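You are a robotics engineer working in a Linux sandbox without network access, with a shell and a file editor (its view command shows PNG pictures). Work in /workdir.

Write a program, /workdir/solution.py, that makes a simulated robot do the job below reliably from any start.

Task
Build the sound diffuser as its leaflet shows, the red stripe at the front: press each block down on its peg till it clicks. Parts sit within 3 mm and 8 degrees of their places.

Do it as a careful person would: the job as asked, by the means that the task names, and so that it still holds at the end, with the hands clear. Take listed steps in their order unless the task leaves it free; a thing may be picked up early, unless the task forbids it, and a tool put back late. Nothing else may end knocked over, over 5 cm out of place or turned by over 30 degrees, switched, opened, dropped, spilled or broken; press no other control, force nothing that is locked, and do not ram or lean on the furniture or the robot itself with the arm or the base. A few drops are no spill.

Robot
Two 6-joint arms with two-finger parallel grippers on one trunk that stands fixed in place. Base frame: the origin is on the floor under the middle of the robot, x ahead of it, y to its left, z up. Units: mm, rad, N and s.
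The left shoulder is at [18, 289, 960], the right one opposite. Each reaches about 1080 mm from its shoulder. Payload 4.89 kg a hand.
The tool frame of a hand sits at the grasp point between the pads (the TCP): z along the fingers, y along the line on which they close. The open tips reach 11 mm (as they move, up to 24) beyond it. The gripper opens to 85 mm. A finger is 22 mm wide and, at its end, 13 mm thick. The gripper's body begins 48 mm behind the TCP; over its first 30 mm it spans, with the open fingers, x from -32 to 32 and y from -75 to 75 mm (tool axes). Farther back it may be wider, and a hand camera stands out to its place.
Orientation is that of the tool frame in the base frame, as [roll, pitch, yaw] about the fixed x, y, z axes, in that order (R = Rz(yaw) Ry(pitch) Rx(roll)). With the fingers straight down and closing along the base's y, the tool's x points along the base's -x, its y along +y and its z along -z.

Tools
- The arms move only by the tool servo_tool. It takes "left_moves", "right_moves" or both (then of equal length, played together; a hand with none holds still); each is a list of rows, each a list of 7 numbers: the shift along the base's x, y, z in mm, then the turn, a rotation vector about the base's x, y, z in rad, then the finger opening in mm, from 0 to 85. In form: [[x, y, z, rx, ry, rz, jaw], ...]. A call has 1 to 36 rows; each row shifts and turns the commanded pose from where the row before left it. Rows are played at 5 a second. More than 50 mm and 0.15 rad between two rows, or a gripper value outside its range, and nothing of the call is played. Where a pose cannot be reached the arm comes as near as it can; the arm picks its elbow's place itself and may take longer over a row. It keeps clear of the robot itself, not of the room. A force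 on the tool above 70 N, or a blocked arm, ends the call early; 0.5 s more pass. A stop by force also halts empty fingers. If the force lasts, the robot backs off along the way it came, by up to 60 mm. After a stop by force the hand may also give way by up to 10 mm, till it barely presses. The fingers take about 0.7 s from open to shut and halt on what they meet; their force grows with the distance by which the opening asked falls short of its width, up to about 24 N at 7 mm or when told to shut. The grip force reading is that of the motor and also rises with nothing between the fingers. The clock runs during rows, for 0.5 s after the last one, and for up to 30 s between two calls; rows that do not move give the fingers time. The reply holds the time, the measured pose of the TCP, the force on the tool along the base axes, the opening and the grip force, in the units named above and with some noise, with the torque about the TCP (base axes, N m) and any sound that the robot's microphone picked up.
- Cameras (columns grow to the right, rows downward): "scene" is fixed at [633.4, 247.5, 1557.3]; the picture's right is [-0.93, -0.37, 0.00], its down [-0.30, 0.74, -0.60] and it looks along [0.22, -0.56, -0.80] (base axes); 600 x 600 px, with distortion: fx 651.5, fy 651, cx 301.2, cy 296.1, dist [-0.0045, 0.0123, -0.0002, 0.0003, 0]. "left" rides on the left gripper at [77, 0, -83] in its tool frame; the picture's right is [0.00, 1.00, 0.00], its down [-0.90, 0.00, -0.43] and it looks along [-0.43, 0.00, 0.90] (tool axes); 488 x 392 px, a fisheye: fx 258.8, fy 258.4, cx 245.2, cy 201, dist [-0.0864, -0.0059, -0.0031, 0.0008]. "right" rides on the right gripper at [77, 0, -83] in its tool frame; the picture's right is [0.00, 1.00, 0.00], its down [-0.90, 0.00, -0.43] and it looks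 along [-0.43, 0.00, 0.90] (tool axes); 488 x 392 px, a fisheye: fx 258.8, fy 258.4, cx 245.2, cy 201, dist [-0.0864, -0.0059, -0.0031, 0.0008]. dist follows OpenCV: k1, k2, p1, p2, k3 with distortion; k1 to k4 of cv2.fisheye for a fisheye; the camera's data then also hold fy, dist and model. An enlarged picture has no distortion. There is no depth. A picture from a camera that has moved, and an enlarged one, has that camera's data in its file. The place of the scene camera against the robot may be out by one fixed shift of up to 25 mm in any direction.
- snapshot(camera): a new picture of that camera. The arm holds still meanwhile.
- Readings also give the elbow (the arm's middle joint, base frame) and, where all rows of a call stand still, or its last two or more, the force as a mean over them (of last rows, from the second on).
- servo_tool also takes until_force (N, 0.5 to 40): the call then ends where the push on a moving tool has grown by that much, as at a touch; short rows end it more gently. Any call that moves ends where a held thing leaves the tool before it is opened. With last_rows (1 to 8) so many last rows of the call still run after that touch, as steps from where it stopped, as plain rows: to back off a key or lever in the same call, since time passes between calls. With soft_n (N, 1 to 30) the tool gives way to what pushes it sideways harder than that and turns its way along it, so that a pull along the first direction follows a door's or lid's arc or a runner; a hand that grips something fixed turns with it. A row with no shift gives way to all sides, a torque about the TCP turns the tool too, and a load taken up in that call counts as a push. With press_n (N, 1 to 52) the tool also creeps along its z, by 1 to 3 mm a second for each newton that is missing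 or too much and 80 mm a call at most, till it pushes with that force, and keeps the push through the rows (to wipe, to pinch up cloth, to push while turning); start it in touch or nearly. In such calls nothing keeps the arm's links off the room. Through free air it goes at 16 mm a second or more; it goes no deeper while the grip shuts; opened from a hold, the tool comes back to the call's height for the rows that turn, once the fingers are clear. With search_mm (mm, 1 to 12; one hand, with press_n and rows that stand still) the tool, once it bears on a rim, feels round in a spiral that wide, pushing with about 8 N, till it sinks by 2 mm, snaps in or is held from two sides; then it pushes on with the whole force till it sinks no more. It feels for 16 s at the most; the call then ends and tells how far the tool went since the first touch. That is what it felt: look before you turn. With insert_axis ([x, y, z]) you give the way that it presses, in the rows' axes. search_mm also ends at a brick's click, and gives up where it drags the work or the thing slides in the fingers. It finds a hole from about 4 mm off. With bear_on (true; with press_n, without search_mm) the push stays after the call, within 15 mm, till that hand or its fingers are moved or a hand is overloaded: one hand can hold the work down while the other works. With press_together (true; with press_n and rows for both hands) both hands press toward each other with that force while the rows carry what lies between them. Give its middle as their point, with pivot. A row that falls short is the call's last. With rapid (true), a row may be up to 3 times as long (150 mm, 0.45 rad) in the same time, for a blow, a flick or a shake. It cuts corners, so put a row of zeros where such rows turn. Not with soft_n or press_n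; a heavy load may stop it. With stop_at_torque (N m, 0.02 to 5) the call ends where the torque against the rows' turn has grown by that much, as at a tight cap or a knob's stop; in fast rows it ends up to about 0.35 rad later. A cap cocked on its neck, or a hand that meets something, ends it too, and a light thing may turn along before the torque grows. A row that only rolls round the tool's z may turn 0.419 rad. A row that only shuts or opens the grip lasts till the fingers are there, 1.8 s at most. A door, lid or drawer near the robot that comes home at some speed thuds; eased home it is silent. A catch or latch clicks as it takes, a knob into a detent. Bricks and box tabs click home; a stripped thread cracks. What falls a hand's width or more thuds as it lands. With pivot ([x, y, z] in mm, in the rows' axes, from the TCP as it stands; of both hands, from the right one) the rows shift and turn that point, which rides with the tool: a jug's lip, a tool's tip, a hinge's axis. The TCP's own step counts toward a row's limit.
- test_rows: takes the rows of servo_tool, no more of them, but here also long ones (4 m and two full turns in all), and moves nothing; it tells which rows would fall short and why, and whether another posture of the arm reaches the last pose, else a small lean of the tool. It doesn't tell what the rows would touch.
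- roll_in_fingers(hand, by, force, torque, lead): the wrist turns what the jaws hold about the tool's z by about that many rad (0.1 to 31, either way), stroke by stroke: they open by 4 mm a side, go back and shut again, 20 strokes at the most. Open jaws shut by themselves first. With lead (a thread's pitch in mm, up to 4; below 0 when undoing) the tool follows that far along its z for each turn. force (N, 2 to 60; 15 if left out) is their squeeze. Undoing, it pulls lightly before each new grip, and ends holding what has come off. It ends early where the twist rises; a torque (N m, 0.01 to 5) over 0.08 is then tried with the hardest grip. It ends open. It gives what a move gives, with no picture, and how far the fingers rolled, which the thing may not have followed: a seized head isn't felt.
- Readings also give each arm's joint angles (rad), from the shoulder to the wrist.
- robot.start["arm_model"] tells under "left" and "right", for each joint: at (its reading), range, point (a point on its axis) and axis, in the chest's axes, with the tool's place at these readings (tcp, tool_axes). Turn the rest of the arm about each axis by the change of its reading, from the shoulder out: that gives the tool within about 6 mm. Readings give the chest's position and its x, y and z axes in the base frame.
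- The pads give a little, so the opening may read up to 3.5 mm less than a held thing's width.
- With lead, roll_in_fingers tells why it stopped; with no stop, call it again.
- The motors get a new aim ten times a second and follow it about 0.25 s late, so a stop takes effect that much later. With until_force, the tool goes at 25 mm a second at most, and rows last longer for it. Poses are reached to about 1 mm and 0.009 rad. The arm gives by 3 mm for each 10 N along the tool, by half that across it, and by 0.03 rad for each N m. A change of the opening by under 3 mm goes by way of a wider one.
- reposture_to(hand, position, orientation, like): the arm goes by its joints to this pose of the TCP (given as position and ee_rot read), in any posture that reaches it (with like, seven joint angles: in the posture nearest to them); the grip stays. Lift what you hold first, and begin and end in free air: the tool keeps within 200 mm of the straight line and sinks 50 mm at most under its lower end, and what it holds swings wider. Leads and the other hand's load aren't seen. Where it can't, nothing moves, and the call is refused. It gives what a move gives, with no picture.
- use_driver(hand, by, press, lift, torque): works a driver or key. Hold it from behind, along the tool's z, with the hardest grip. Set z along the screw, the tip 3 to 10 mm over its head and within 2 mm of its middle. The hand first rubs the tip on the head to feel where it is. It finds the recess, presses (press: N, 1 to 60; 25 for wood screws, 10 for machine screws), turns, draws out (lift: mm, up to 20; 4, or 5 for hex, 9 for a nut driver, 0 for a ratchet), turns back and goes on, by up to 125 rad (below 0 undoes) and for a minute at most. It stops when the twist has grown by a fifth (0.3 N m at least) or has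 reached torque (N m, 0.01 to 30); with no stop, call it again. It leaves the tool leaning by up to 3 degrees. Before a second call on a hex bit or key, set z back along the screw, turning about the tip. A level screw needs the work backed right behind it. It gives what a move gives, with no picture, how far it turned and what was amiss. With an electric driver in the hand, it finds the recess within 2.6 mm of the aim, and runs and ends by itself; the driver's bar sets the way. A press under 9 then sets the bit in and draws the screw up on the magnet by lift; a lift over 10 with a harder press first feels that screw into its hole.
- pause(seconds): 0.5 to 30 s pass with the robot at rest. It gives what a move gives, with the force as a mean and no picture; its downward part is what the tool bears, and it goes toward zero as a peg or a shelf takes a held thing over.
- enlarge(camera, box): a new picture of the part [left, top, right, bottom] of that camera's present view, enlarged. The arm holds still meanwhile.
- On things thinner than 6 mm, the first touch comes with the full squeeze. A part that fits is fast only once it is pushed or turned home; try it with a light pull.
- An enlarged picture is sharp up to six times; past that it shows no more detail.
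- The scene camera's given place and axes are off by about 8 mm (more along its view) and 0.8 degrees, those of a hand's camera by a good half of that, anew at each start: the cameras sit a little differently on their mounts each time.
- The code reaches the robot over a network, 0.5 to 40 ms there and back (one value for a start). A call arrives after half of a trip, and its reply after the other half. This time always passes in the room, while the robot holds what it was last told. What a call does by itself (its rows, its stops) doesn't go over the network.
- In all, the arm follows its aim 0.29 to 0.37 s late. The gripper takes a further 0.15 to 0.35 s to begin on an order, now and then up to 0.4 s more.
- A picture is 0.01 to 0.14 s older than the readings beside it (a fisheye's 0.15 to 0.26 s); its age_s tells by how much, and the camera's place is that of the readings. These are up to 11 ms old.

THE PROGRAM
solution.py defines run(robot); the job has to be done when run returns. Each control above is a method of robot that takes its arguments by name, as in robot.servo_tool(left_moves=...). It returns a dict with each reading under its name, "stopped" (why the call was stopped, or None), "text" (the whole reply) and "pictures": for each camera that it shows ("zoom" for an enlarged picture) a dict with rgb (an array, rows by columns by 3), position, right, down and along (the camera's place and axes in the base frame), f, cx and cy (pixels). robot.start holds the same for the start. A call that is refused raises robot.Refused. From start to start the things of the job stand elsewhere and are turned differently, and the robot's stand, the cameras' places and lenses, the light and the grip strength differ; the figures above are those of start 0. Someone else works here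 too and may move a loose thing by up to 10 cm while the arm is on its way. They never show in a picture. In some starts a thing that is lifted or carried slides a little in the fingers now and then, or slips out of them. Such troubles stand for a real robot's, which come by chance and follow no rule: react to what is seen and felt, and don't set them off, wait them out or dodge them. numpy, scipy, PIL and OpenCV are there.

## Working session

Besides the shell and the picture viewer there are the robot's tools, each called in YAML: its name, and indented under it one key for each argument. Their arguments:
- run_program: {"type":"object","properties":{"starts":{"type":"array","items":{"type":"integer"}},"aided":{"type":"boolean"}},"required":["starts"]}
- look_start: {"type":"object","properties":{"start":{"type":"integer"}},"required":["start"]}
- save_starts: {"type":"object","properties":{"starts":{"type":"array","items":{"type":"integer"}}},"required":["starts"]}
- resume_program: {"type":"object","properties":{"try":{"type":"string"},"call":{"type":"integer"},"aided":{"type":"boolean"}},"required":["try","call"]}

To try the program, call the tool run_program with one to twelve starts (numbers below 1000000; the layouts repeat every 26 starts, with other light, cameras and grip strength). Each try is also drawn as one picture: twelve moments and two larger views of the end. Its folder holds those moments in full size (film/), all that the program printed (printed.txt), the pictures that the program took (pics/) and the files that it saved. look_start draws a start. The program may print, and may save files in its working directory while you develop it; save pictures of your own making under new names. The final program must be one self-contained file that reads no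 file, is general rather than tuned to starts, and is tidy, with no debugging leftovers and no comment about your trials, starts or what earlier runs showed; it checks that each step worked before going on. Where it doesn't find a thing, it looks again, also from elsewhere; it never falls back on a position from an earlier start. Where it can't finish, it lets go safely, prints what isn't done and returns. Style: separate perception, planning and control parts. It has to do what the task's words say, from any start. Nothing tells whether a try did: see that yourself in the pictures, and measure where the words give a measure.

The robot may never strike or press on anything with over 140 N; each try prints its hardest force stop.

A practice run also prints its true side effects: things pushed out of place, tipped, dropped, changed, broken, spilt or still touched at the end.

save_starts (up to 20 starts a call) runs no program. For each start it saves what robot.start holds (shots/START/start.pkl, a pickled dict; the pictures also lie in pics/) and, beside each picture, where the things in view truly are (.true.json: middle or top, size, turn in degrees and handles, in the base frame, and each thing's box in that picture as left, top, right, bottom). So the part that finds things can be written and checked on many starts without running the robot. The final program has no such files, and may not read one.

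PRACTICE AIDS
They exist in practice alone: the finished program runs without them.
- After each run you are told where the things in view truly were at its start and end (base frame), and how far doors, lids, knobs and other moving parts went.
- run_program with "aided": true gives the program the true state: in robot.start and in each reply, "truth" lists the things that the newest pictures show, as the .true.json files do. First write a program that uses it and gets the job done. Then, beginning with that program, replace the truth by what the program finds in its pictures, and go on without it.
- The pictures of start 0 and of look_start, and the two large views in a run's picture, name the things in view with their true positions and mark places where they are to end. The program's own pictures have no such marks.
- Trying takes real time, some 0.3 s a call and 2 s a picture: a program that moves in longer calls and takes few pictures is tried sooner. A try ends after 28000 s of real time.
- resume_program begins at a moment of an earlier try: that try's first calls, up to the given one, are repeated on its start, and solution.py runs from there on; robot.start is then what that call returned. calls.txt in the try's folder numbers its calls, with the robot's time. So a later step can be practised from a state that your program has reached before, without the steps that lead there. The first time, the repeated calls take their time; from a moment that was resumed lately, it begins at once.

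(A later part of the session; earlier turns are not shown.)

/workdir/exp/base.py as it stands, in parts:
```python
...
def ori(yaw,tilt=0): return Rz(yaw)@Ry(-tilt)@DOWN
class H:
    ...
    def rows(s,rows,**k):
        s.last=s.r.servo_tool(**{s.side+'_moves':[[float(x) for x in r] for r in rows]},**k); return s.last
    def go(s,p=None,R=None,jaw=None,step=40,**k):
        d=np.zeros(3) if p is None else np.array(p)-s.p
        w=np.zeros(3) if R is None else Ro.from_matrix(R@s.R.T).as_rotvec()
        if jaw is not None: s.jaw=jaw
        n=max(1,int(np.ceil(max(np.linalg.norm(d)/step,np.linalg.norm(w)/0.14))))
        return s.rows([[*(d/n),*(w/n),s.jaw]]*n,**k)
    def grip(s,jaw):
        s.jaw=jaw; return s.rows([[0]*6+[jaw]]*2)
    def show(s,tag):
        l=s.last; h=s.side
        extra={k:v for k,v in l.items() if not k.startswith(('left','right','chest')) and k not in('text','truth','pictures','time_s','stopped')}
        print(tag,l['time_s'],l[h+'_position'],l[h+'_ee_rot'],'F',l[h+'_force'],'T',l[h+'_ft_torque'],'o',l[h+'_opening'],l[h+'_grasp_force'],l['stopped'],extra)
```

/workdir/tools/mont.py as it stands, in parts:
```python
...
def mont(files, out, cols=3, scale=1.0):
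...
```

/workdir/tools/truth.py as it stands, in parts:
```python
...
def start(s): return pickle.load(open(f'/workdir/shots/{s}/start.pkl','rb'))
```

View /workdir/view/a.png

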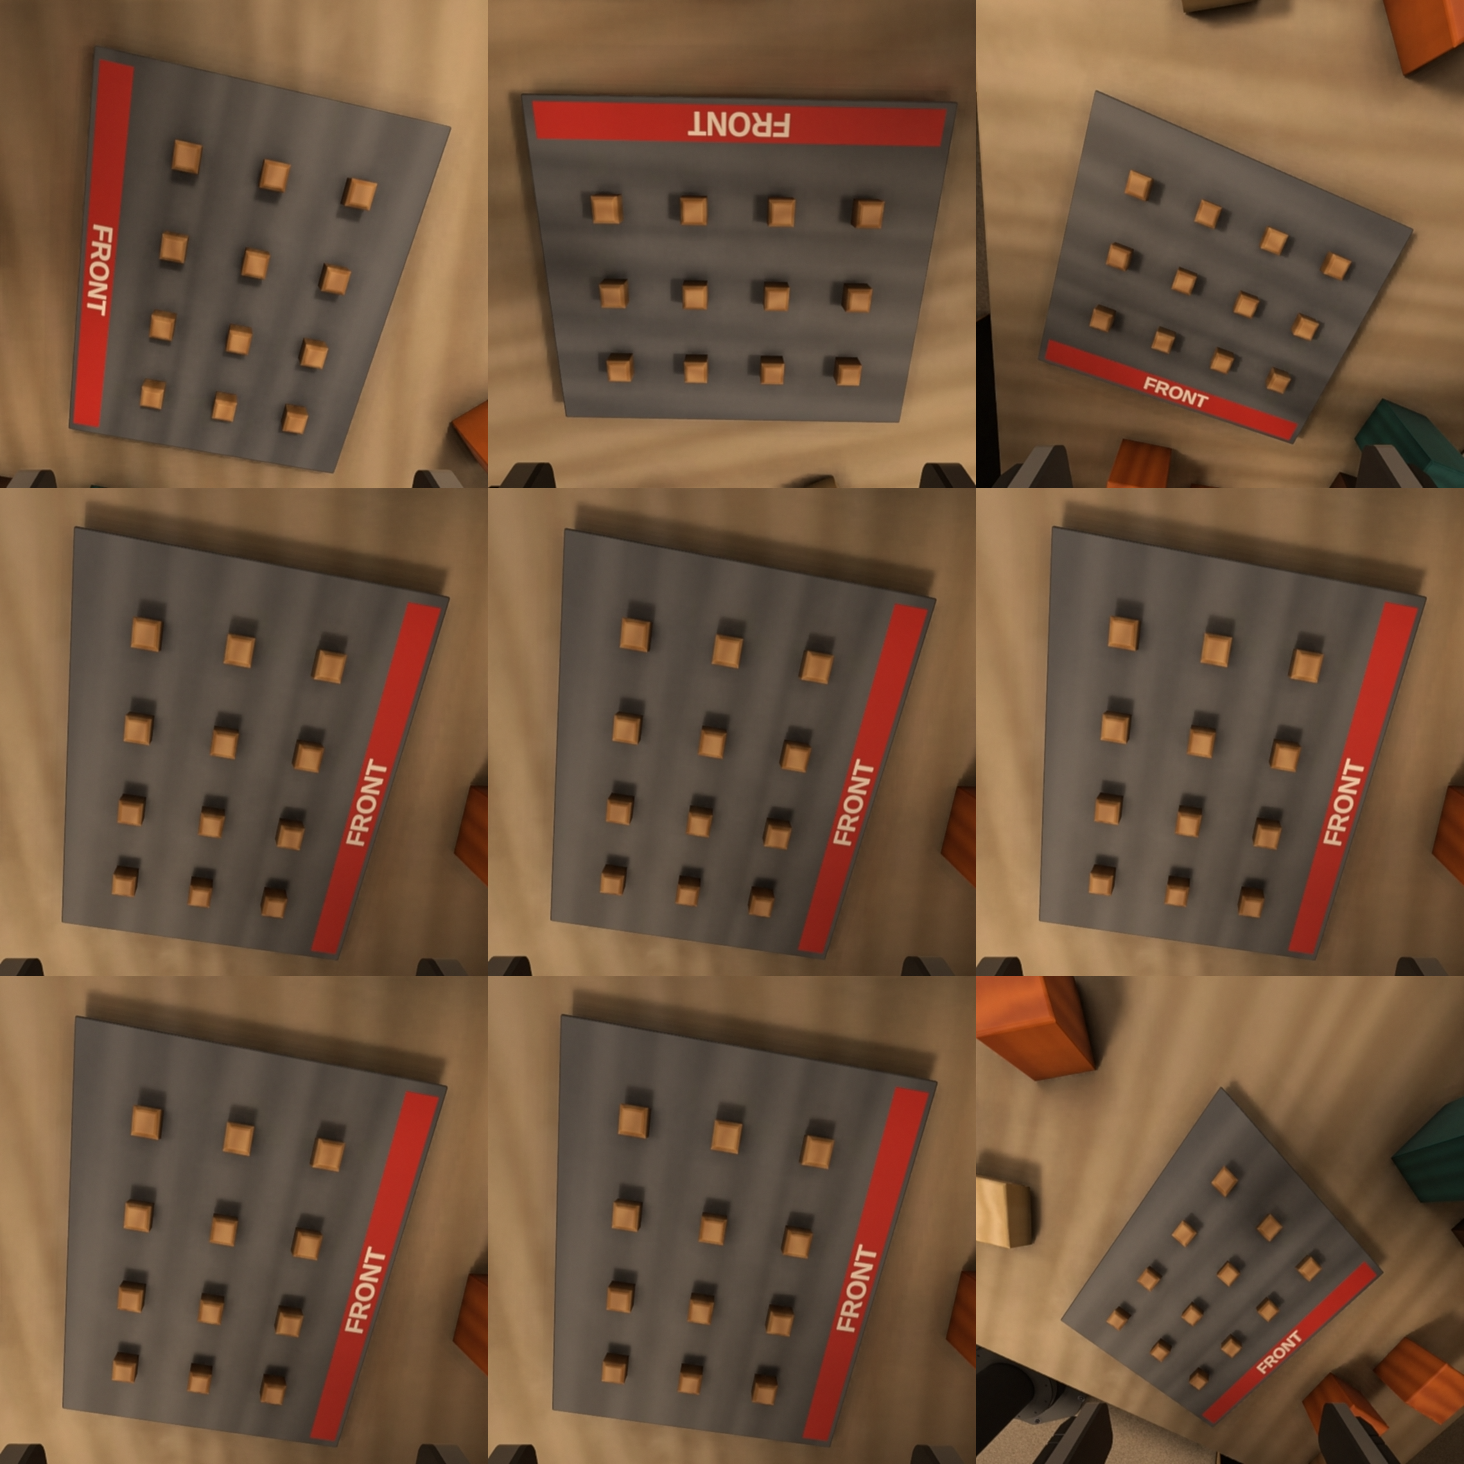

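```bash
cd /workdir; cat > exp/fit1.py <<'EOF'
import pickle,numpy as np,cv2,sys
from scipy.spatial.transform import Rotation as Ro
from scipy.optimize import least_squares
from scipy.ndimage import map_coordinates
sys.path.insert(0,'tools'); from mont import mont
M=pickle.load(open('runs/007_start2/meta.pkl','rb'))
M=[M[i] for i in (0,1,2,3,4,8)]
def Rz(a): return Ro.from_rotvec([0,0,a]).as_matrix()
def sq(cx,cy,hx,hy,z,n):
    C=np.array([[-hx,-hy],[hx,-hy],[hx,hy],[-hx,hy]])+[cx,cy]; P=[];T=[]
    for i in range(4):
        a,b=C[i],C[(i+1)%4]
        for t in np.linspace(.2,.8,n) if n<5 else np.linspace(.05,.95,n):
            P.append([*(a+(b-a)*t),z]); T.append([*((b-a)/np.linalg.norm(b-a)),0])
    return np.array(P),np.array(T)
def model(g):
    px,py,oy,s,hp,sx,sy,sw,bx,by=g
    parts=[sq(0,0,bx,by,0,30),sq(0,sy,sx,sw,0,15)]+[sq((c-1.5)*px,oy+(r-1)*py,s,s,hp,3) for c in range(4) for r in range(3)]
    return np.vstack([p[0] for p in parts]),np.vstack([p[1] for p in parts])
mode=sys.argv[1]
def cam(m,x):
    p,R,box,z=m
    A=np.c_[z['right'],z['down'],z['along']]; A=Ro.from_matrix(A).as_matrix(); c=z['position']
    if mode=='tcp':
        A=R@np.array([[0,1,0],[-.9028,0,-.43],[-.43,0,.9028]]).T; A=Ro.from_matrix(A).as_matrix(); c=p+R@[76.8,0,-84]
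    return c+A@x[:3],A@Ro.from_rotvec(x[3:6]*1e-3).as_matrix(),z
def proj(cm,P):
    c,A,z=cm; q=(P-c)@A; return q[:,:2]/q[:,2:]*z['f']+[z['cx'],z['cy']]
def world(x):
    P,T=model(x[10:]); R=Rz(x[9]*1e-3); return P@R.T+x[6:9],T@R.T
x=np.r_[np.zeros(6),736,-362,758,np.radians(-11)*1e3,42,42,6,6.5,11,93,-71,8,97,82]
free=np.arange(18)
for W in (14,10,6,4,2.5,2,2):
    P,T=world(x); obs=[]
    for m in M:
        cm=cam(m,x); uv=proj(cm,P); t=proj(cm,P+T)-uv; t/=np.linalg.norm(t,axis=1)[:,None]; n=t[:,::-1]*[1,-1]
        im=cv2.GaussianBlur(m[3]['rgb'].astype('f'),(0,0),.7)
        s=np.arange(-W,W+.01,.25); q=uv[:,None]+s[None,:,None]*n[:,None]
        f=lambda q:np.stack([map_coordinates(im[...,k],[q[...,1],q[...,0]],order=1) for k in range(3)],-1)
        g=np.linalg.norm(f(q+.75*n[:,None])-f(q-.75*n[:,None]),axis=-1)
        k=g.argmax(1); obs.append((uv+s[k,None]*n,n,(g.max(1)>8)*1.))
    if W>7:
        for o in obs: o[2][180:]=0
    def res(v):
        y=x.copy(); y[free]=v; P,_=world(y)
        return np.concatenate([((proj(cam(m,y),P)-o[0])*o[1]).sum(1)*o[2] for m,o in zip(M,obs)]+[(v[10:]-x[10:18])*.1])
    r=least_squares(res,x[free],loss='cauchy',f_scale=max(.4,W/6)); x[free]=r.x
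    print(W,np.median(abs(r.fun[r.fun!=0])).round(3),x[:10].round(2),np.degrees(x[9]/1e3).round(2),x[10:].round(2))
rr=r.fun[:-8].reshape(len(M),-1); print([np.median(abs(a)).round(2) for a in rr])
ims=[]
for m in M:
    im=cv2.resize(m[3]['rgb'][...,::-1].copy(),None,fx=2,fy=2)
    for u in proj(cam(m,x),world(x)[0]): cv2.circle(im,tuple(np.round((u+.5)*2-.5).astype(int)),1,(0,255,0),-1)
    ims.append(im)
mont(ims[:2],'view/a.png',2)
EOF
python3 exp/fit1.py tcp | tail -2; python3 exp/fit1.py cam
```

```text
 -287.82] -16.49 [ 41.12  41.04   5.68   5.89  10.55  92.58 -72.28   7.59  97.    82.  ]
[np.float64(0.44), np.float64(0.95), np.float64(1.78), np.float64(0.23), np.float64(0.24), np.float64(0.25)]
14 1.128 [-4.0000e-01 -1.2220e+01  2.8180e+01  1.1300e+00 -1.4550e+01  3.5290e+01
  7.3745e+02 -3.6015e+02  7.2065e+02 -2.3122e+02] -13.25 [ 42.    42.     6.     6.5   11.    93.25 -73.72   7.44  97.    82.  ]
10 1.048 [  -0.8   -10.12   24.41    2.47  -17.51   54.4   737.51 -360.07  724.78
 -250.61] -14.36 [ 42.    42.     6.     6.5   11.    93.27 -73.63   7.51  97.    82.  ]
6 0.618 [   3.34   -4.75    8.42   -4.95  -33.01   56.96  737.59 -360.45  743.22
 -257.98] -14.78 [ 41.15  40.98   5.5    5.8   11.36  92.76 -72.64   7.54  97.    82.  ]
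4 0.579 [   3.6    -2.58    4.04   -4.59  -34.22   57.47  737.64 -360.54  748.36
 -258.65] -14.82 [ 41.03  40.88   5.63   5.75  11.6   92.66 -72.43   7.57  97.    82.  ]
2.5 0.51 [ 3.5900e+00 -1.3000e-01 -2.1300e+00 -6.1600e+00 -3.3830e+01  5.5770e+01
  7.3765e+02 -3.6062e+02  7.5532e+02 -2.5734e+02] -14.74 [ 41.05  40.93   5.7    5.79  10.97  92.62 -72.25   7.58  97.    82.  ]
2 0.461 [ 3.8900e+00  1.8000e-01 -3.0800e+00 -6.5800e+00 -3.5240e+01  5.7070e+01
  7.3768e+02 -3.6066e+02  7.5647e+02 -2.5912e+02] -14.85 [ 41.07  41.     5.73   5.83  10.57  92.57 -72.16   7.58  97.    82.  ]
2 0.424 [ 4.5300e+00 -1.0600e+00 -5.8000e-01 -6.5400e+00 -3.8180e+01  6.0100e+01
  7.3777e+02 -3.6071e+02  7.5382e+02 -2.6287e+02] -15.06 [ 41.12  41.02   5.77   5.87  10.35  92.48 -72.05   7.57  97.    82.  ]
[np.float64(0.47), np.float64(0.87), np.float64(1.65), np.float64(0.24), np.float64(0.28), np.float64(0.46)]
```

```bash
cd /workdir; python3 - <<'EOF'
s=open('exp/fit1.py').read()
s=s.replace("42,42,6,6.5,11,93,-71,8,97,82]","41,41,6,6,11,92.5,-72,7.5,97,82]")
s=s.replace("for W in (14,10,6,4,2.5,2,2):","for W in (16,14,12,10,8,6,4,3,2.5,2,2):")
s=s.replace("+[(v[10:]-x[10:18])*.1])","+[(v[10:]-x[10:18])*(.1 if W<5 else 30)]+[v[:6]/[4,4,4,8,8,8]*(W if W>3 else .3)]*(10 if W>3 else 1))")
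s=s.replace("r.fun[:-8]","r.fun[:-14]").replace("import pickle,numpy as np,cv2,sys","import pickle,numpy as np,cv2,sys\nnp.set_printoptions(suppress=True,linewidth=200)")
open('exp/fit1.py','w').write(s)
EOF
python3 exp/fit1.py tcp | tail -2; python3 exp/fit1.py cam
```

```text
2 0.298 [   5.62  -14.27   29.78   -2.18  -46.75   82.33  736.43 -360.87  720.27 -287.42] -16.47 [ 41.12  41.04   5.67   5.89  10.57  92.59 -72.3    7.59  97.    82.  ]
[np.float64(0.45), np.float64(0.95), np.float64(1.78), np.float64(0.23), np.float64(0.24), np.float64(0.26)]
16 1.175 [  -2.42    0.63    0.17   -0.35   -0.2    -0.03  737.47 -360.03  751.43 -193.76] -11.1 [ 41.    41.     6.     6.    11.    93.31 -73.84   7.49  97.    82.  ]
14 1.112 [  -2.33    0.65    0.17   -0.36   -0.19   -0.02  737.46 -360.11  751.43 -193.55] -11.09 [ 41.    41.     6.     6.    11.    93.28 -73.83   7.48  97.    82.  ]
12 1.02 [  -2.33    0.66    0.17   -0.35   -0.19   -0.01  737.46 -360.1   751.42 -193.67] -11.1 [ 41.    41.     6.     6.    11.    93.26 -73.82   7.48  97.    82.  ]
10 1.017 [  -2.31    0.7     0.17   -0.33   -0.19   -0.01  737.43 -360.12  751.4  -193.83] -11.11 [ 41.    41.     6.     6.    11.    93.25 -73.81   7.49  97.    82.  ]
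8 1.004 [  -2.28    0.73    0.17   -0.29   -0.2    -0.    737.42 -360.16  751.38 -193.79] -11.1 [ 41.    41.     6.     6.    11.    93.25 -73.8    7.5   97.    82.  ]
6 0.982 [  -2.3     0.74    0.18   -0.35   -0.28    0.06  737.33 -360.14  751.33 -193.85] -11.11 [ 41.02  40.99   5.09   5.75  12.51  93.25 -73.79   7.51  97.    82.  ]
4 0.92 [  -2.02    0.75    0.2    -0.33   -0.29    0.05  737.21 -360.29  750.82 -194.13] -11.12 [ 40.94  40.75   5.38   5.36  14.93  93.45 -74.01   7.63  97.    82.  ]
3 0.536 [   3.47   -0.85    0.16   -4.98  -34.4    61.1   737.63 -360.58  752.67 -262.48] -15.04 [ 41.02  40.97   5.67   5.76  11.19  92.7  -72.38   7.58  97.    82.  ]
2.5 0.494 [   3.55   -0.6    -1.2    -6.27  -33.63   55.55  737.64 -360.63  754.3  -257.12] -14.73 [ 41.07  40.95   5.7    5.8   10.92  92.62 -72.24   7.59  97.    82.  ]
2 0.465 [   3.87   -0.02   -2.69   -6.65  -35.08   56.71  737.68 -360.67  756.06 -258.72] -14.82 [ 41.07  40.99   5.74   5.83  10.56  92.58 -72.15   7.58  97.    82.  ]
2 0.421 [   4.45   -1.2    -0.26   -6.5   -37.7    59.15  737.78 -360.72  753.48 -261.83] -15.0 [ 41.12  41.02   5.78   5.87  10.35  92.47 -72.04   7.58  97.    82.  ]
[np.float64(0.43), np.float64(0.9), np.float64(1.65), np.float64(0.24), np.float64(0.28), np.float64(0.46)]
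```

View /workdir/view/a.png

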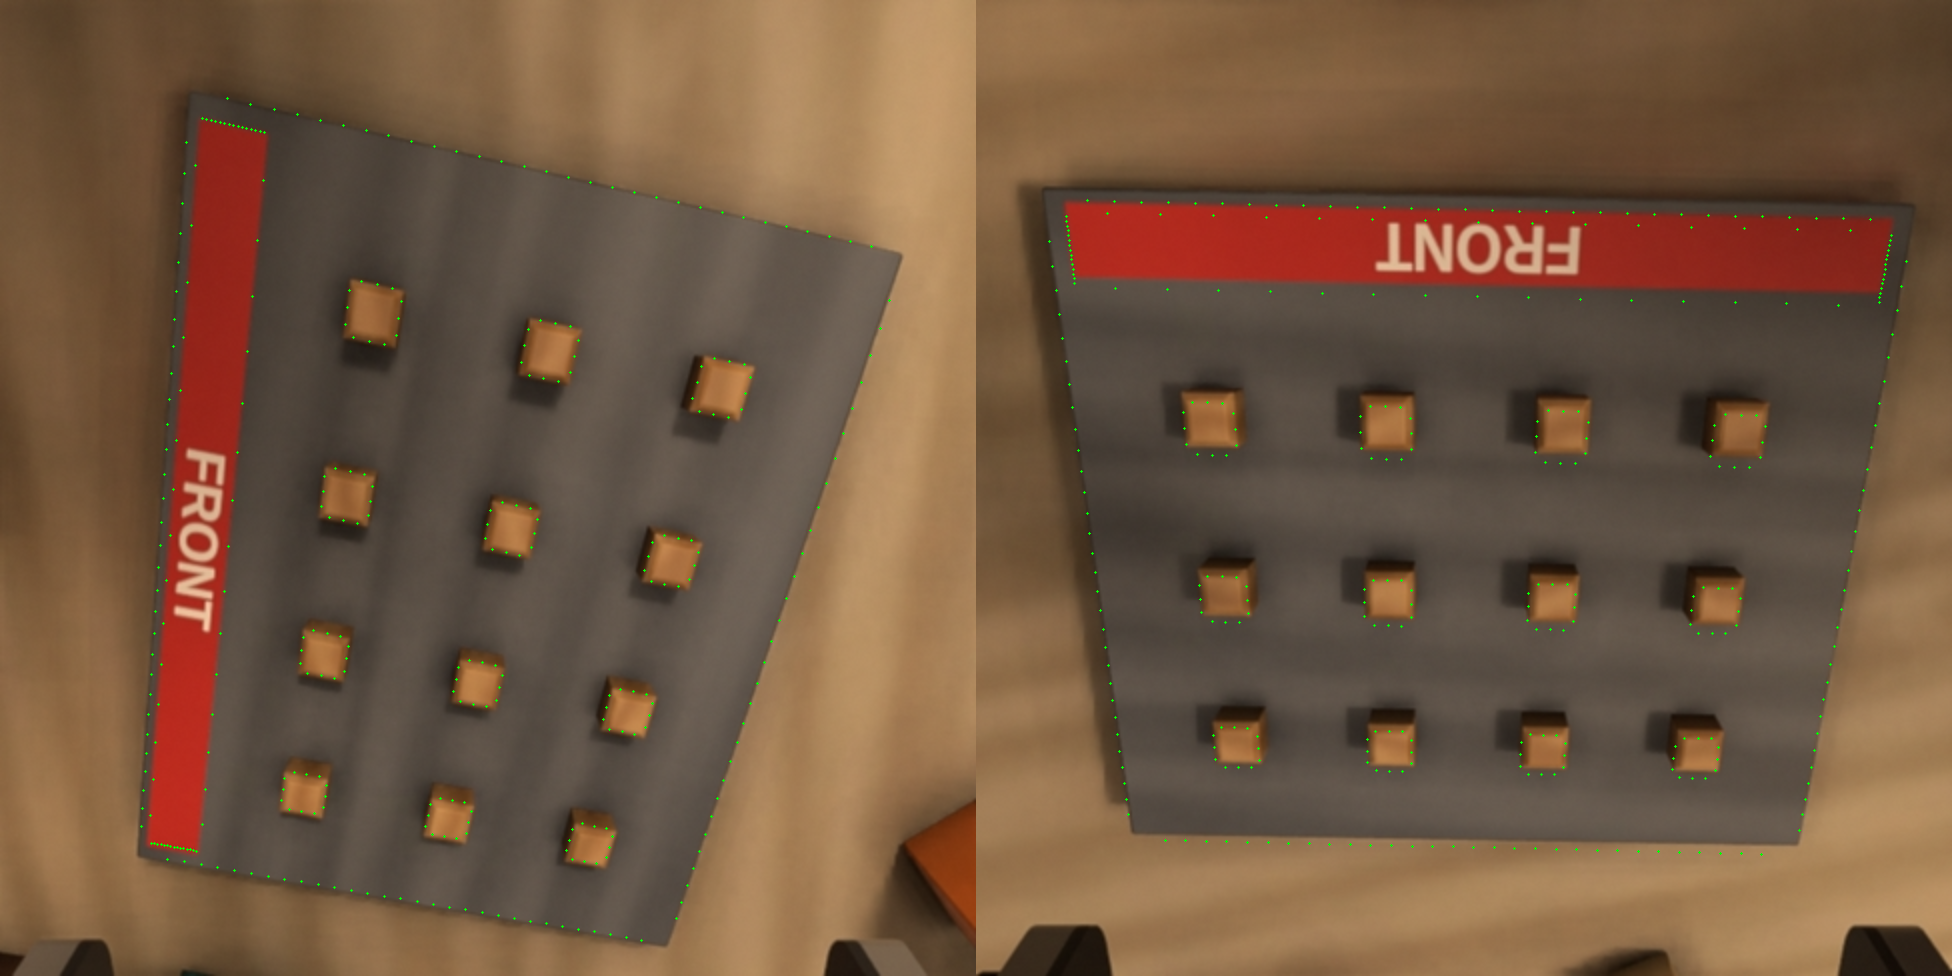

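```bash
cd /workdir; cat > exp/fit2.py <<'EOF'
import sys
sys.argv=['x','cam']
src=open('exp/fit1.py').read().split("x=np.r_[np.zeros(6)")[0]
exec(src)
g=np.array([41,41,6,6,11,92.5,-72,7.5,97,82.])
B=np.array([736,-362,757]); RB=Rz(np.radians(-11))
X=np.zeros((len(M),6))
# start from the pegs' blobs
for i,m in enumerate(M):
    rgb=m[3]['rgb'].astype(float); P=np.array([[(c-1.5)*41,6+(r-1)*41,12] for c in range(4) for r in range(3)])@RB.T+B
    uv=proj(cam(m,X[i]),P); k=(rgb[...,0]-rgb[...,2]>60).astype('uint8'); n,l,st,ce=cv2.connectedComponentsWithStats(k)
    ce=ce[(st[:,4]>100)&(st[:,4]<1500)]; o=ce[np.linalg.norm(uv[:,None]-ce,axis=2).argmin(1)]
    X[i]=least_squares(lambda v:np.r_[(proj(cam(m,v),P)-o).ravel(),v/[4,4,4,8,8,8]],X[i]).x
for W in (5,4,3,2.5,2,2,2):
    P,T=model(g); P=P@RB.T+B; T=T@RB.T; obs=[]
    for m,x in zip(M,X):
        cm=cam(m,x); uv=proj(cm,P); t=proj(cm,P+T)-uv; t/=np.linalg.norm(t,axis=1)[:,None]; n=t[:,::-1]*[1,-1]
        im=cv2.GaussianBlur(m[3]['rgb'].astype('f'),(0,0),.7)
        s=np.arange(-W,W+.01,.1); q=uv[:,None]+s[None,:,None]*n[:,None]
        f=lambda q:np.stack([map_coordinates(im[...,k],[q[...,1],q[...,0]],order=1) for k in range(3)],-1)
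        gr=np.linalg.norm(f(q+.75*n[:,None])-f(q-.75*n[:,None]),axis=-1)
        k=gr.argmax(1); obs.append((uv+s[k,None]*n,n,(gr.max(1)>8)*1.))
    def res(v):
        P=model(np.r_[v[-8:],97,82])[0]@RB.T+B
        return np.concatenate([((proj(cam(m,v[6*i:6*i+6]),P)-o[0])*o[1]).sum(1)*o[2] for i,(m,o) in enumerate(zip(M,obs))])
    r=least_squares(res,np.r_[X.ravel(),g[:8]],loss='cauchy',f_scale=max(.3,W/6)); X=r.x[:-8].reshape(-1,6); g[:8]=r.x[-8:]
print(np.median(abs(r.fun)),g.round(2)); 
for m,x in zip(M,X):
    c,A,z=cam(m,x); c0,A0,_=cam(m,np.zeros(6))
    print(x.round(2),'world',(c-c0).round(2),(Ro.from_matrix(A@A0.T).as_rotvec()*1e3).round(1),z['age_s'])
EOF
python3 exp/fit2.py
```

```text
0.2002150793074122 [ 41.04  41.     5.8    5.88  10.73  92.57 -72.13   7.59  97.    82.  ]
[-2.61  1.75 -3.33  5.92 -3.95 -2.43] world [ 0.16 -2.61  3.76] [-4.6  5.9  0.5] 0.181
[ 0.38  1.68 -3.22 -4.03 -7.63  1.8 ] world [-0.36  0.19  3.63] [ 2.9 -6.7 -4.9] 0.186
[-1.27  3.1  -2.59 -2.23 -3.06 -5.53] world [-0.97 -1.86  3.68] [-3.   4.7  3.7] 0.166
[-0.13  2.71 -2.76 -3.8  -4.11 -2.36] world [-1.25  0.18  3.66] [4.8 3.7 0.3] 0.193
[-0.22  2.74 -2.89 -4.25 -4.06 -3.32] world [-1.24  0.24  3.78] [5.2 4.1 1.3] 0.193
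[-0.04  2.79 -2.65 -3.7  -5.09 -4.48] world [-1.2  -0.66  3.6 ] [3.8 6.5 1.9] 0.181
```

```bash
cd /workdir; cat > exp/e4.py <<'EOF'
def fish(pic,P):
    d=np.atleast_2d(P)-pic['position']; x=d@pic['right']; y=d@pic['down']; z=d@pic['along']
    r=np.hypot(x,y); t=np.arctan2(r,z); k=pic['dist']; td=t*(1+k[0]*t**2+k[1]*t**4+k[2]*t**6+k[3]*t**8)
    return np.c_[pic['cx']+pic['f']*td*x/r,pic['cy']+pic['fy']*td*y/r]
def run(robot):
    h=H(robot); T=robot.start['truth']; meta=[]
    b=[t for t in T if 'board' in t['name']][0]; c=np.array(b['centre'])
    cam=robot.start['pictures']['right']; R0=h.R; cp=R0.T@(cam['position']-h.p)
    ax={k:R0.T@cam[k] for k in('right','down','along')}
    def shot(pts):
        h.rows([[0]*6+[h.jaw]]*2)
        pic=dict(cam,position=h.p+h.R@cp,**{k:h.R@v for k,v in ax.items()})
        uv=fish(pic,pts); lo=uv.min(0); hi=uv.max(0); m=(lo+hi)/2; s=(hi-lo).max()/2
        box=[int(max(0,m[0]-s)),int(max(0,m[1]-s)),int(min(488,m[0]+s)),int(min(392,m[1]+s))]
        r=robot.enlarge(camera='right',box=box); z=r['pictures']['zoom']; meta.append((h.p,h.R,box,z))
    a=np.radians(b['yaw']); pts=np.array([c+Rz(a)@[x,y,0] for x in(-100,100) for y in(-85,85)])
    for yaw,tilt,z in[(0,0,930),(80,0,930),(-80,0,930),(0,25,930),(0,-15,900),(0,0,1050),(0,0,880),(120,20,930),(0,35,900)]:
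        R=ori(np.radians(yaw),np.radians(tilt)); d=R@np.array([-0.25,0,0.97]); 
        camz=z+(R@cp)[2]; p=c-d*(camz-c[2])/-d[2]-R@cp
        h.go(p,R); shot(pts)
    pickle.dump(meta,open('meta.pkl','wb'))
    k=[t for t in T if 'cream' in t['name']][0]; kc=np.array(k['centre']); ky=np.radians((k['yaw']+45)%90-45)
    h.go([kc[0],kc[1],900],ori(ky),60); h.go([kc[0],kc[1],772],ori(ky)); h.grip(0); h.show('grip')
    z0=h.p[2]
    h.go([kc[0],kc[1],880]); peg=c+Rz(a)@[20.5,6,0]
    h.go([peg[0],peg[1],860],ori(a)); h.go([peg[0],peg[1],z0+36],ori(a)); h.show('over')
    for i in range(14):
        h.rows([[0,0,-2,0,0,0,0]]+[[0]*7]*2); l=h.last; print(round(h.p[2]-z0,1),h.p[:2],l['right_force'],l['right_ft_torque'],[(k,v) for k,v in l.items() if 'sound' in k or 'click' in k])
        if 'click' in l['text']: print(l['text'][-330:])
    h.grip(60); h.go([peg[0],peg[1],860]); robot.snapshot(camera='right')
    q=c+Rz(a)@[-20,105,0]; h.go([q[0],q[1],860],jaw=0); h.go([q[0],q[1],770])
    r=h.rows([[*(Rz(a)@[0,-2,0]),0,0,0,0]]*10,until_force=25); h.show('push'); h.go([q[0],q[1],900])
EOF
cat exp/base.py exp/e4.py > solution.py
```

```text
(no output)
```

run_program:
  starts: [2]
  aided: true

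```text
start 2: the program ran to its end; ended at 73 s after 54 calls; force stops 0; side effects: none; picture: runs/008_start2/film.png
truly, at the start (base frame, mm): grey diffuser board middle [736.0, -362.0, 756.0], turned -11.0 degrees; cream diffuser block middle [709.0, -195.0, 755.0], turned 17.0 degrees; cream diffuser block middle [638.0, -566.0, 755.0], turned -93.0 degrees; cream diffuser block middle [686.0, -88.0, 755.0], turned -112.0 degrees; orange diffuser block middle [703.0, -510.0, 767.0], turned -94.0 degrees; orange diffuser block middle [822.0, -199.0, 767.0], turned -52.0 degrees; orange diffuser block middle [765.0, -545.0, 767.0], turned 89.0 degrees; teal diffuser block middle [754.0, -124.0, 780.0], turned -95.0 degrees; teal diffuser block middle [891.0, -443.0, 780.0], turned 166.0 degrees; teal diffuser block middle [900.0, -182.0, 780.0], turned -108.0 degrees; brown diffuser block middle [857.0, -584.0, 792.0], turned -101.0 degrees; brown diffuser block middle [846.0, -77.0, 792.0], turned -100.0 degrees; brown diffuser block middle [881.0, -514.0, 792.0], turned -101.0 degrees; address label middle [742.0, 25.0, 815.0], turned -90.0 degrees; label feeder middle [786.0, 25.0, 777.0], turned -90.0 degrees; teal mailer right inner wall middle [753.0, 161.0, 741.0], turned to 0.0 degrees (shut 90.0, open 0.0)
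truly, at the end (base frame, mm): grey diffuser board middle [734.0, -371.0, 756.0], turned -10.0 degrees; cream diffuser block middle [755.0, -369.0, 773.0], turned -10.0 degrees; cream diffuser block middle [638.0, -566.0, 755.0], turned -93.0 degrees; cream diffuser block middle [686.0, -88.0, 755.0], turned -112.0 degrees; orange diffuser block middle [703.0, -510.0, 767.0], turned -94.0 degrees; orange diffuser block middle [822.0, -199.0, 767.0], turned -52.0 degrees; orange diffuser block middle [765.0, -545.0, 767.0], turned 89.0 degrees; teal diffuser block middle [754.0, -124.0, 780.0], turned -95.0 degrees; teal diffuser block middle [891.0, -443.0, 780.0], turned 166.0 degrees; teal diffuser block middle [900.0, -182.0, 780.0], turned -108.0 degrees; brown diffuser block middle [857.0, -584.0, 792.0], turned -101.0 degrees; brown diffuser block middle [846.0, -77.0, 792.0], turned -100.0 degrees; brown diffuser block middle [881.0, -514.0, 792.0], turned -101.0 degrees; address label middle [742.0, 25.0, 815.0], turned -90.0 degrees; label feeder middle [786.0, 25.0, 777.0], turned -90.0 degrees; diffuser leaflet middle [1091.0, -304.0, 873.0], turned -104.0 degrees
truly, parts that move: teal mailer right inner wall turns from 90 (shut) to 0 (open) degrees: 0 at the start, 0 to 0 on the way, 0 at the end
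grip 39.5 [709.0, -194.8, 771.4] [3.14, 0.005, -2.845] F [-0.5, -0.2, 0.0] T [-0.03, -0.02, 0.02] o 40.1 40.8 None {}
over 45.1 [757.0, -359.6, 807.4] [-3.14, -0.002, 2.955] F [-0.4, 0.1, -0.5] T [-0.03, 0.0, -0.02] o 40.1 41.0 None {}
34.1 [ 757.2 -359.6] [0.0, -0.5, -0.5] [0.03, 0.01, 0.0] []
32.1 [ 757.  -359.4] [0.2, -0.1, -0.4] [-0.02, -0.02, 0.0] []
29.7 [ 757.1 -359.5] [-0.3, 0.3, 0.0] [-0.02, 0.04, -0.01] []
28.4 [ 757.  -359.6] [0.3, -0.1, 0.5] [0.02, 0.0, -0.02] []
25.7 [ 756.8 -359.9] [-0.1, -0.2, -0.6] [0.0, 0.02, 0.02] []
23.7 [ 756.7 -359.9] [-0.7, 0.5, 0.0] [-0.03, 0.02, -0.01] []
21.8 [ 756.6 -360. ] [0.4, 0.5, -1.0] [-0.02, 0.02, -0.02] []
19.6 [ 756.5 -359.7] [-0.9, 1.0, 0.2] [-0.04, 0.0, 0.01] []
18.4 [ 756.5 -359.8] [-3.1, -0.5, 2.5] [0.09, -0.13, -0.01] []
18.4 [ 756.5 -359.9] [-3.9, 1.1, 5.1] [0.06, -0.12, -0.01] []
18.4 [ 756.5 -359.8] [-3.2, -0.4, 9.1] [0.12, -0.02, 0.02] []
18.4 [ 756.5 -359.8] [-3.9, -0.1, 13.0] [0.06, 0.04, -0.04] []
18.4 [ 756.6 -359.8] [-5.8, -0.5, 17.8] [0.07, 0.1, -0.03] []
18.4 [ 756.5 -359.8] [-5.5, 0.0, 20.8] [0.03, 0.12, 0.02] []
push 71.8 [732.5, -275.3, 769.9] [3.141, 0.0, 2.953] F [0.0, 2.8, 1.4] T [0.02, -0.03, 0.03] o 0.0 33.2 None {}
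```

```bash
cd /workdir; sed -n 28,54p runs/008_start2/calls.txt | tr '\n' ';'; sed -i "s#runs/007_start2#runs/008_start2#; s#^M=\[M\[i\].*##" exp/fit1.py; python3 exp/fit2.py
cat > exp/e5.py <<'EOF'
def run(robot):
    h=H(robot); h.jaw=0; h.show('res'); print(h.last['text'][-420:])
    for i in range(12):
        h.rows([[0,0,-2,0,0,0,0]]+[[0]*7]*2); l=h.last; h.show('p')
        if 'click' in l['text'] or 'sound' in l['text']: print(l['text'][-330:])
        if l['right_force'][2]>50: break
EOF
cat exp/base.py exp/e5.py > solution.py
```

```text
28 36.4 s servo_tool;29 37.8 s servo_tool;30 39.5 s servo_tool;31 40.7 s servo_tool;32 43.2 s servo_tool;33 45.1 s servo_tool;34 46.3 s servo_tool;35 47.6 s servo_tool;36 48.8 s servo_tool;37 50.0 s servo_tool;38 51.3 s servo_tool;39 52.5 s servo_tool;40 53.7 s servo_tool;41 55.0 s servo_tool;42 56.3 s servo_tool;43 57.6 s servo_tool;44 58.8 s servo_tool;45 60.0 s servo_tool;46 61.3 s servo_tool;47 62.5 s servo_tool;48 65.0 s servo_tool;49 66.0 s servo_tool;50 66.0 s snapshot;51 67.9 s servo_tool;52 69.1 s servo_tool;53 71.8 s servo_tool;54 73.2 s servo_tool;0.20025993808386092 [ 40.88  40.9    5.78   5.87  11.37  92.28 -71.92   7.55  97.    82.  ]
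[-2.44  2.82 -2.64  2.3  -0.28 -1.52] world [ 1.4  -2.44  3.6 ] [-0.9  2.3  1.3] 0.177
[ 0.19  1.36 -3.22 -3.02 -5.23 -3.31] world [-0.21 -0.13  3.49] [ 1.9 -6.6  0.7] 0.19
[-2.18  4.91 -1.99  4.25 -2.79 -2.3 ] world [-1.51 -3.9   3.92] [3.6 4.2 0.9] 0.173
[-3.04  1.45 -3.31 -0.53  0.84  1.88] world [-1.62 -3.05  3.23] [ 2.  -0.5 -0.6] 0.185
[-2.18  1.91 -2.59 -3.09 -0.37 -2.23] world [ 1.38 -2.18  2.91] [-0.8 -3.1  2.1] 0.193
[-2.8   1.69 -3.41 -2.16 -0.48 -1.35] world [ 0.08 -2.81  3.8 ] [-1.  -2.2  1. ] 0.162
[-2.08  2.71 -2.35  2.85 -0.12 -1.73] world [ 1.45 -2.08  3.28] [-0.9  2.8  1.5] 0.177
[-0.01  1.26 -3.34 -4.96 -3.36 -1.71] world [ 0.74 -1.31  3.24] [ 6.1 -0.6 -1.2] 0.163
[-3.24  1.06 -3.52 -1.85  1.46  3.15] world [-2.53 -3.25  2.65] [ 3.5 -1.8 -0.3] 0.173
```

resume_program:
  try: "runs/008_start2"
  call: 47
  aided: true

```text
start 2: the program ran to its end; ended at 76 s after 12 calls; force stops 0; side effects: tile board is still touched; tile cream is still touched; picture: runs/009_start2/film.png
truly, at the start (base frame, mm): grey diffuser board middle [736.0, -362.0, 756.0], turned -11.0 degrees; cream diffuser block middle [709.0, -195.0, 755.0], turned 17.0 degrees; cream diffuser block middle [638.0, -566.0, 755.0], turned -93.0 degrees; cream diffuser block middle [686.0, -88.0, 755.0], turned -112.0 degrees; orange diffuser block middle [703.0, -510.0, 767.0], turned -94.0 degrees; orange diffuser block middle [822.0, -199.0, 767.0], turned -52.0 degrees; orange diffuser block middle [765.0, -545.0, 767.0], turned 89.0 degrees; teal diffuser block middle [754.0, -124.0, 780.0], turned -95.0 degrees; teal diffuser block middle [891.0, -443.0, 780.0], turned 166.0 degrees; teal diffuser block middle [900.0, -182.0, 780.0], turned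 -108.0 degrees; brown diffuser block middle [857.0, -584.0, 792.0], turned -101.0 degrees; brown diffuser block middle [846.0, -77.0, 792.0], turned -100.0 degrees; brown diffuser block middle [881.0, -514.0, 792.0], turned -101.0 degrees; address label middle [742.0, 25.0, 815.0], turned -90.0 degrees; label feeder middle [786.0, 25.0, 777.0], turned -90.0 degrees; teal mailer right inner wall middle [753.0, 161.0, 741.0], turned to 0.0 degrees (shut 90.0, open 0.0)
truly, at the end (base frame, mm): grey diffuser board middle [736.0, -362.0, 755.0], turned -11.0 degrees; cream diffuser block middle [757.0, -360.0, 773.0], turned -11.0 degrees; cream diffuser block middle [638.0, -566.0, 755.0], turned -93.0 degrees; cream diffuser block middle [686.0, -88.0, 755.0], turned -112.0 degrees; orange diffuser block middle [703.0, -510.0, 767.0], turned -94.0 degrees; orange diffuser block middle [822.0, -199.0, 767.0], turned -52.0 degrees; orange diffuser block middle [765.0, -545.0, 767.0], turned 89.0 degrees; teal diffuser block middle [754.0, -124.0, 780.0], turned -95.0 degrees; teal diffuser block middle [891.0, -443.0, 780.0], turned 166.0 degrees; teal diffuser block middle [900.0, -182.0, 780.0], turned -108.0 degrees; brown diffuser block middle [857.0, -584.0, 792.0], turned -101.0 degrees; brown diffuser block middle [846.0, -77.0, 792.0], turned -100.0 degrees; brown diffuser block middle [881.0, -514.0, 792.0], turned -101.0 degrees; address label middle [742.0, 25.0, 815.0], turned -90.0 degrees; label feeder middle [786.0, 25.0, 777.0], turned -90.0 degrees; diffuser leaflet middle [1091.0, -304.0, 873.0], turned -104.0 degrees
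truly, parts that move: teal mailer right inner wall turns from 90 (shut) to 0 (open) degrees: 0 at the start, 0 to 0 on the way, 0 at the end
 -0.28414, 0.0, 2.12215, 1.83818, 1.5708, -0.33266], 'range': [[-2.96706, 2.96706], [-1.65806, 1.95477], [0.0, 0.0], [0.03491, 2.86234], [-1.15192, 4.76475], [-2.96706, 2.96706], [-3.05433, 3.05433]], 'point': [[60.0, -420.0, 0.0], [105.1, -289.6, 0.0], [105.1, -289.6, 0.0], [-50.3, -374.5, 408.0], [307.0, -498.0, 304.4], [348.5, -377.9, 304.4], [443.0, -410.6, 204.4]], 'axis': [[0.0, 0.0, 1.0], [0.3266, 0.9452, 0.0], [0.0, 0.0, 0.0], [0.3266, 0.9452, 0.0], [-0.3266, -0.9452, 0.0], [-0.9452, 0.3266, 0.0], [0.0, 0.0, -1.0]], 'slides': [False, False, False, False, False, False, False], 'tcp': [443.0, -410.6, 62.4], 'tool_axes': [[-1.0, 0.0, 0.0], [0.0, 1.0, 0.0], [0.0, 0.0, -1.0]]}}}
.4, -0.3, 21.5]
right_mean force: [-5.57, 0.36, 21.51]
right_ft_torque: [-0.05, 0.14, 0.01]
right_opening: 40.1
right_grasp_force: 40.7
right_joint angles: [-0.106, 0.724, 0.0, 1.529, 2.255, 1.571, 0.084]
right_elbow: [339.1, -442.0, 1278.7]
right joints allow a turn about the tool's z of: [2.967, -3.142]
chest position: [-0.7, -0.0, 959.9]
chest axes: [[1.0, 0.0, 0.0007], [0.0, 1.0, -0.0003], [-0.0007, 0.0003, 1.0]]
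p 62.2 [756.5, -360.2, 789.5] [-3.141, 0.004, 2.951] F [-6.6, -0.6, 25.4] T [-0.02, 0.12, -0.02] o 40.1 40.5 None {}
p 63.5 [756.8, -360.2, 788.1] [-3.141, 0.005, 2.951] F [-5.8, 0.0, 26.6] T [-0.03, 0.12, -0.01] o 40.1 40.2 None {}
p 64.7 [757.2, -360.2, 786.6] [-3.141, 0.005, 2.951] F [-5.9, -0.4, 26.3] T [0.0, 0.07, -0.04] o 40.1 40.6 None {}
p 65.9 [757.8, -360.4, 784.3] [-3.141, 0.007, 2.951] F [-6.7, -0.3, 25.9] T [0.02, 0.11, -0.01] o 40.1 40.6 None {}
p 67.2 [758.0, -360.3, 782.4] [-3.141, 0.009, 2.949] F [-5.5, -1.3, 26.7] T [-0.08, 0.08, 0.02] o 40.1 40.9 None {}
p 68.4 [758.3, -360.6, 780.7] [-3.141, 0.009, 2.951] F [-6.0, -2.2, 27.3] T [-0.03, 0.1, -0.01] o 40.1 41.2 None {}
p 69.6 [758.3, -360.6, 780.6] [-3.141, 0.009, 2.951] F [-5.7, 0.1, 31.1] T [-0.06, 0.15, 0.0] o 40.1 40.6 None {}
p 70.9 [758.3, -360.6, 780.6] [-3.141, 0.009, 2.951] F [-6.3, -0.4, 34.4] T [-0.03, 0.21, 0.01] o 40.1 40.9 None {}
p 72.1 [758.3, -360.6, 780.6] [-3.141, 0.007, 2.951] F [-7.2, 0.9, 38.1] T [-0.04, 0.23, 0.01] o 40.1 40.1 None {}
p 73.3 [758.3, -360.6, 780.5] [-3.141, 0.007, 2.951] F [-8.7, 0.0, 42.7] T [-0.02, 0.31, 0.03] o 40.1 40.7 None {}
p 74.6 [758.3, -360.6, 780.5] [-3.141, 0.007, 2.951] F [-10.0, 0.9, 47.9] T [0.02, 0.41, -0.01] o 40.1 41.0 None {}
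p 75.8 [758.3, -360.6, 780.5] [-3.141, 0.005, 2.951] F [-10.2, -0.8, 51.7] T [0.02, 0.44, 0.02] o 40.1 40.7 None {}
```

```bash
cd /workdir; head -c 1500 runs/009_start2/printed.txt | head -3 | cut -c1-400; cat > exp/e5.py <<'EOF'
def run(robot):
    h=H(robot); h.grip(0); p=h.p
    h.go([757,-360,814])
    for i in range(16):
        h.rows([[0,0,-2,0,0,0,0]]+[[0]*7]*2); l=h.last; print(h.p,l['right_mean force'],l['stopped'],[k for k in l if not k.startswith(('left','right','chest'))][4:])
        if 'click' in l['text'] or 'sound' in l['text']: print(l['text'][-200:], l['text'][:200])
        if l['right_force'][2]>58: break
    h.go([757,-360,840],jaw=60); h.go([757,-360,790]); h.grip(0)
    for i in range(5):
        h.rows([[0,0,2,0,0,0,0]]+[[0]*7]*2); l=h.last; print(h.p,l['right_mean force'],l['stopped'],[k for k in l if not k.startswith(('left','right','chest'))][4:])
EOF
cat exp/base.py exp/e5.py > solution.py
```

```text
res 61.0 [756.5, -360.2, 789.6] [-3.141, 0.004, 2.95] F [-6.4, -0.3, 21.5] T [-0.05, 0.14, 0.01] o 40.1 40.7 None {'arm_model': {'left': {'at': [0.47892, 0.3728, 0.0, 1.46049, 1.83329, 1.5708, 0.47892], 'range': [[-2.96706, 2.96706], [-1.65806, 1.95477], [0.0, 0.0], [0.03491, 2.86234], [-1.15192, 4.76475], [-2.96706, 2.96706], [-3.05433, 3.05433]], 'point': [[60.0, 420.0, 0.0], [-3.6, 297.5, 0.0],
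```

resume_program:
  try: "runs/008_start2"
  call: 49
  aided: true

```text
start 2: the program ran to its end; ended at 97 s after 26 calls; force stops 0; side effects: tile cream is still touched; picture: runs/010_start2/film.png
truly, at the start (base frame, mm): grey diffuser board middle [736.0, -362.0, 756.0], turned -11.0 degrees; cream diffuser block middle [709.0, -195.0, 755.0], turned 17.0 degrees; cream diffuser block middle [638.0, -566.0, 755.0], turned -93.0 degrees; cream diffuser block middle [686.0, -88.0, 755.0], turned -112.0 degrees; orange diffuser block middle [703.0, -510.0, 767.0], turned -94.0 degrees; orange diffuser block middle [822.0, -199.0, 767.0], turned -52.0 degrees; orange diffuser block middle [765.0, -545.0, 767.0], turned 89.0 degrees; teal diffuser block middle [754.0, -124.0, 780.0], turned -95.0 degrees; teal diffuser block middle [891.0, -443.0, 780.0], turned 166.0 degrees; teal diffuser block middle [900.0, -182.0, 780.0], turned -108.0 degrees; brown diffuser block middle [857.0, -584.0, 792.0], turned -101.0 degrees; brown diffuser block middle [846.0, -77.0, 792.0], turned -100.0 degrees; brown diffuser block middle [881.0, -514.0, 792.0], turned -101.0 degrees; address label middle [742.0, 25.0, 815.0], turned -90.0 degrees; label feeder middle [786.0, 25.0, 777.0], turned -90.0 degrees; teal mailer right inner wall middle [753.0, 161.0, 741.0], turned to 0.0 degrees (shut 90.0, open 0.0)
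truly, at the end (base frame, mm): grey diffuser board middle [736.0, -362.0, 765.0], turned -11.0 degrees; cream diffuser block middle [757.0, -360.0, 783.0], turned -11.0 degrees; cream diffuser block middle [638.0, -566.0, 755.0], turned -93.0 degrees; cream diffuser block middle [686.0, -88.0, 755.0], turned -112.0 degrees; orange diffuser block middle [703.0, -510.0, 767.0], turned -94.0 degrees; orange diffuser block middle [822.0, -199.0, 767.0], turned -52.0 degrees; orange diffuser block middle [765.0, -545.0, 767.0], turned 89.0 degrees; teal diffuser block middle [754.0, -124.0, 780.0], turned -95.0 degrees; teal diffuser block middle [891.0, -443.0, 780.0], turned 166.0 degrees; teal diffuser block middle [900.0, -182.0, 780.0], turned -108.0 degrees; brown diffuser block middle [857.0, -584.0, 792.0], turned -101.0 degrees; brown diffuser block middle [846.0, -77.0, 792.0], turned -100.0 degrees; brown diffuser block middle [881.0, -514.0, 792.0], turned -101.0 degrees; address label middle [742.0, 25.0, 815.0], turned -90.0 degrees; label feeder middle [786.0, 25.0, 777.0], turned -90.0 degrees; diffuser leaflet middle [1091.0, -304.0, 873.0], turned -104.0 degrees
truly, parts that move: teal mailer right inner wall turns from 90 (shut) to 0 (open) degrees: 0 at the start, 0 to 0 on the way, 0 at the end
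[ 757.4 -360.   812.1] [-0.43, -0.46, 1.66] None ['pictures']
[ 757.5 -360.   812. ] [-1.34, -0.2, 6.38] None ['pictures']
[ 757.5 -360.   812. ] [-1.99, -0.08, 8.62] None ['pictures']
[ 757.5 -360.   812. ] [-1.39, -1.15, 12.61] None ['pictures']
[ 757.4 -360.   812. ] [-0.11, 0.14, 16.26] None ['pictures']
[ 757.5 -360.   812. ] [-3.45, -1.49, 21.0] None ['pictures']
[ 757.5 -360.   811.9] [-2.61, -0.19, 24.46] None ['pictures']
[ 757.5 -360.   811.9] [-3.85, 0.07, 28.71] None ['pictures']
[ 757.5 -360.   811.9] [-4.86, 0.34, 32.78] None ['pictures']
[ 757.6 -360.   811.9] [-6.04, 0.46, 37.0] None ['pictures']
[ 757.6 -360.   811.9] [-6.78, -0.18, 40.95] None ['pictures']
[ 757.7 -360.   811.9] [-8.23, 0.37, 45.39] None ['pictures']
[ 757.7 -360.   811.9] [-9.0, 0.33, 49.22] None ['pictures']
[ 757.8 -360.   811.8] [-10.34, 0.32, 53.13] None ['pictures']
[ 757.9 -360.   811.8] [-10.78, 0.61, 55.19] None ['pictures']
[ 758.  -360.1  811.7] [-12.09, 0.32, 59.48] None ['pictures']
[ 756.9 -359.9  790.4] [0.39, -0.15, -2.34] None ['pictures']
[ 757.  -360.2  792.1] [-0.14, -0.15, -3.92] None ['pictures']
[ 757.3 -360.2  794.7] [-0.21, 0.19, -3.9] None ['pictures']
[ 757.2 -360.2  798.1] [-0.28, -0.02, -4.01] None ['pictures']
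[ 757.4 -360.5  799.7] [0.19, 0.06, -3.8] None ['pictures']
```

```bash
cd /workdir; cat > exp/e5.py <<'EOF'
def run(robot):
    h=H(robot); h.jaw=0
    def odd(): 
        l=h.last; print(h.p,l.get('right_mean force'),l['stopped'],[x for x in l['text'].split('\n') if not x.startswith(('left','right_','chest','right j','time'))])
    def pull():
        for i in range(3): h.rows([[0,0,2.5,0,0,0,0]]+[[0]*7]*2); odd()
    for i in range(6):
        h.rows([[0,0,-1,0,0,0,0]]+[[0]*7]*2); odd()
    print('pull'); pull()
    for i in range(9):
        h.rows([[0,0,-2,0,0,0,0]]+[[0]*7]*2); odd()
    print('pull'); h.rows([[0,0,9,0,0,0,0]]); pull()
EOF
cat exp/base.py exp/e5.py > solution.py
```

```text
(no output)
```

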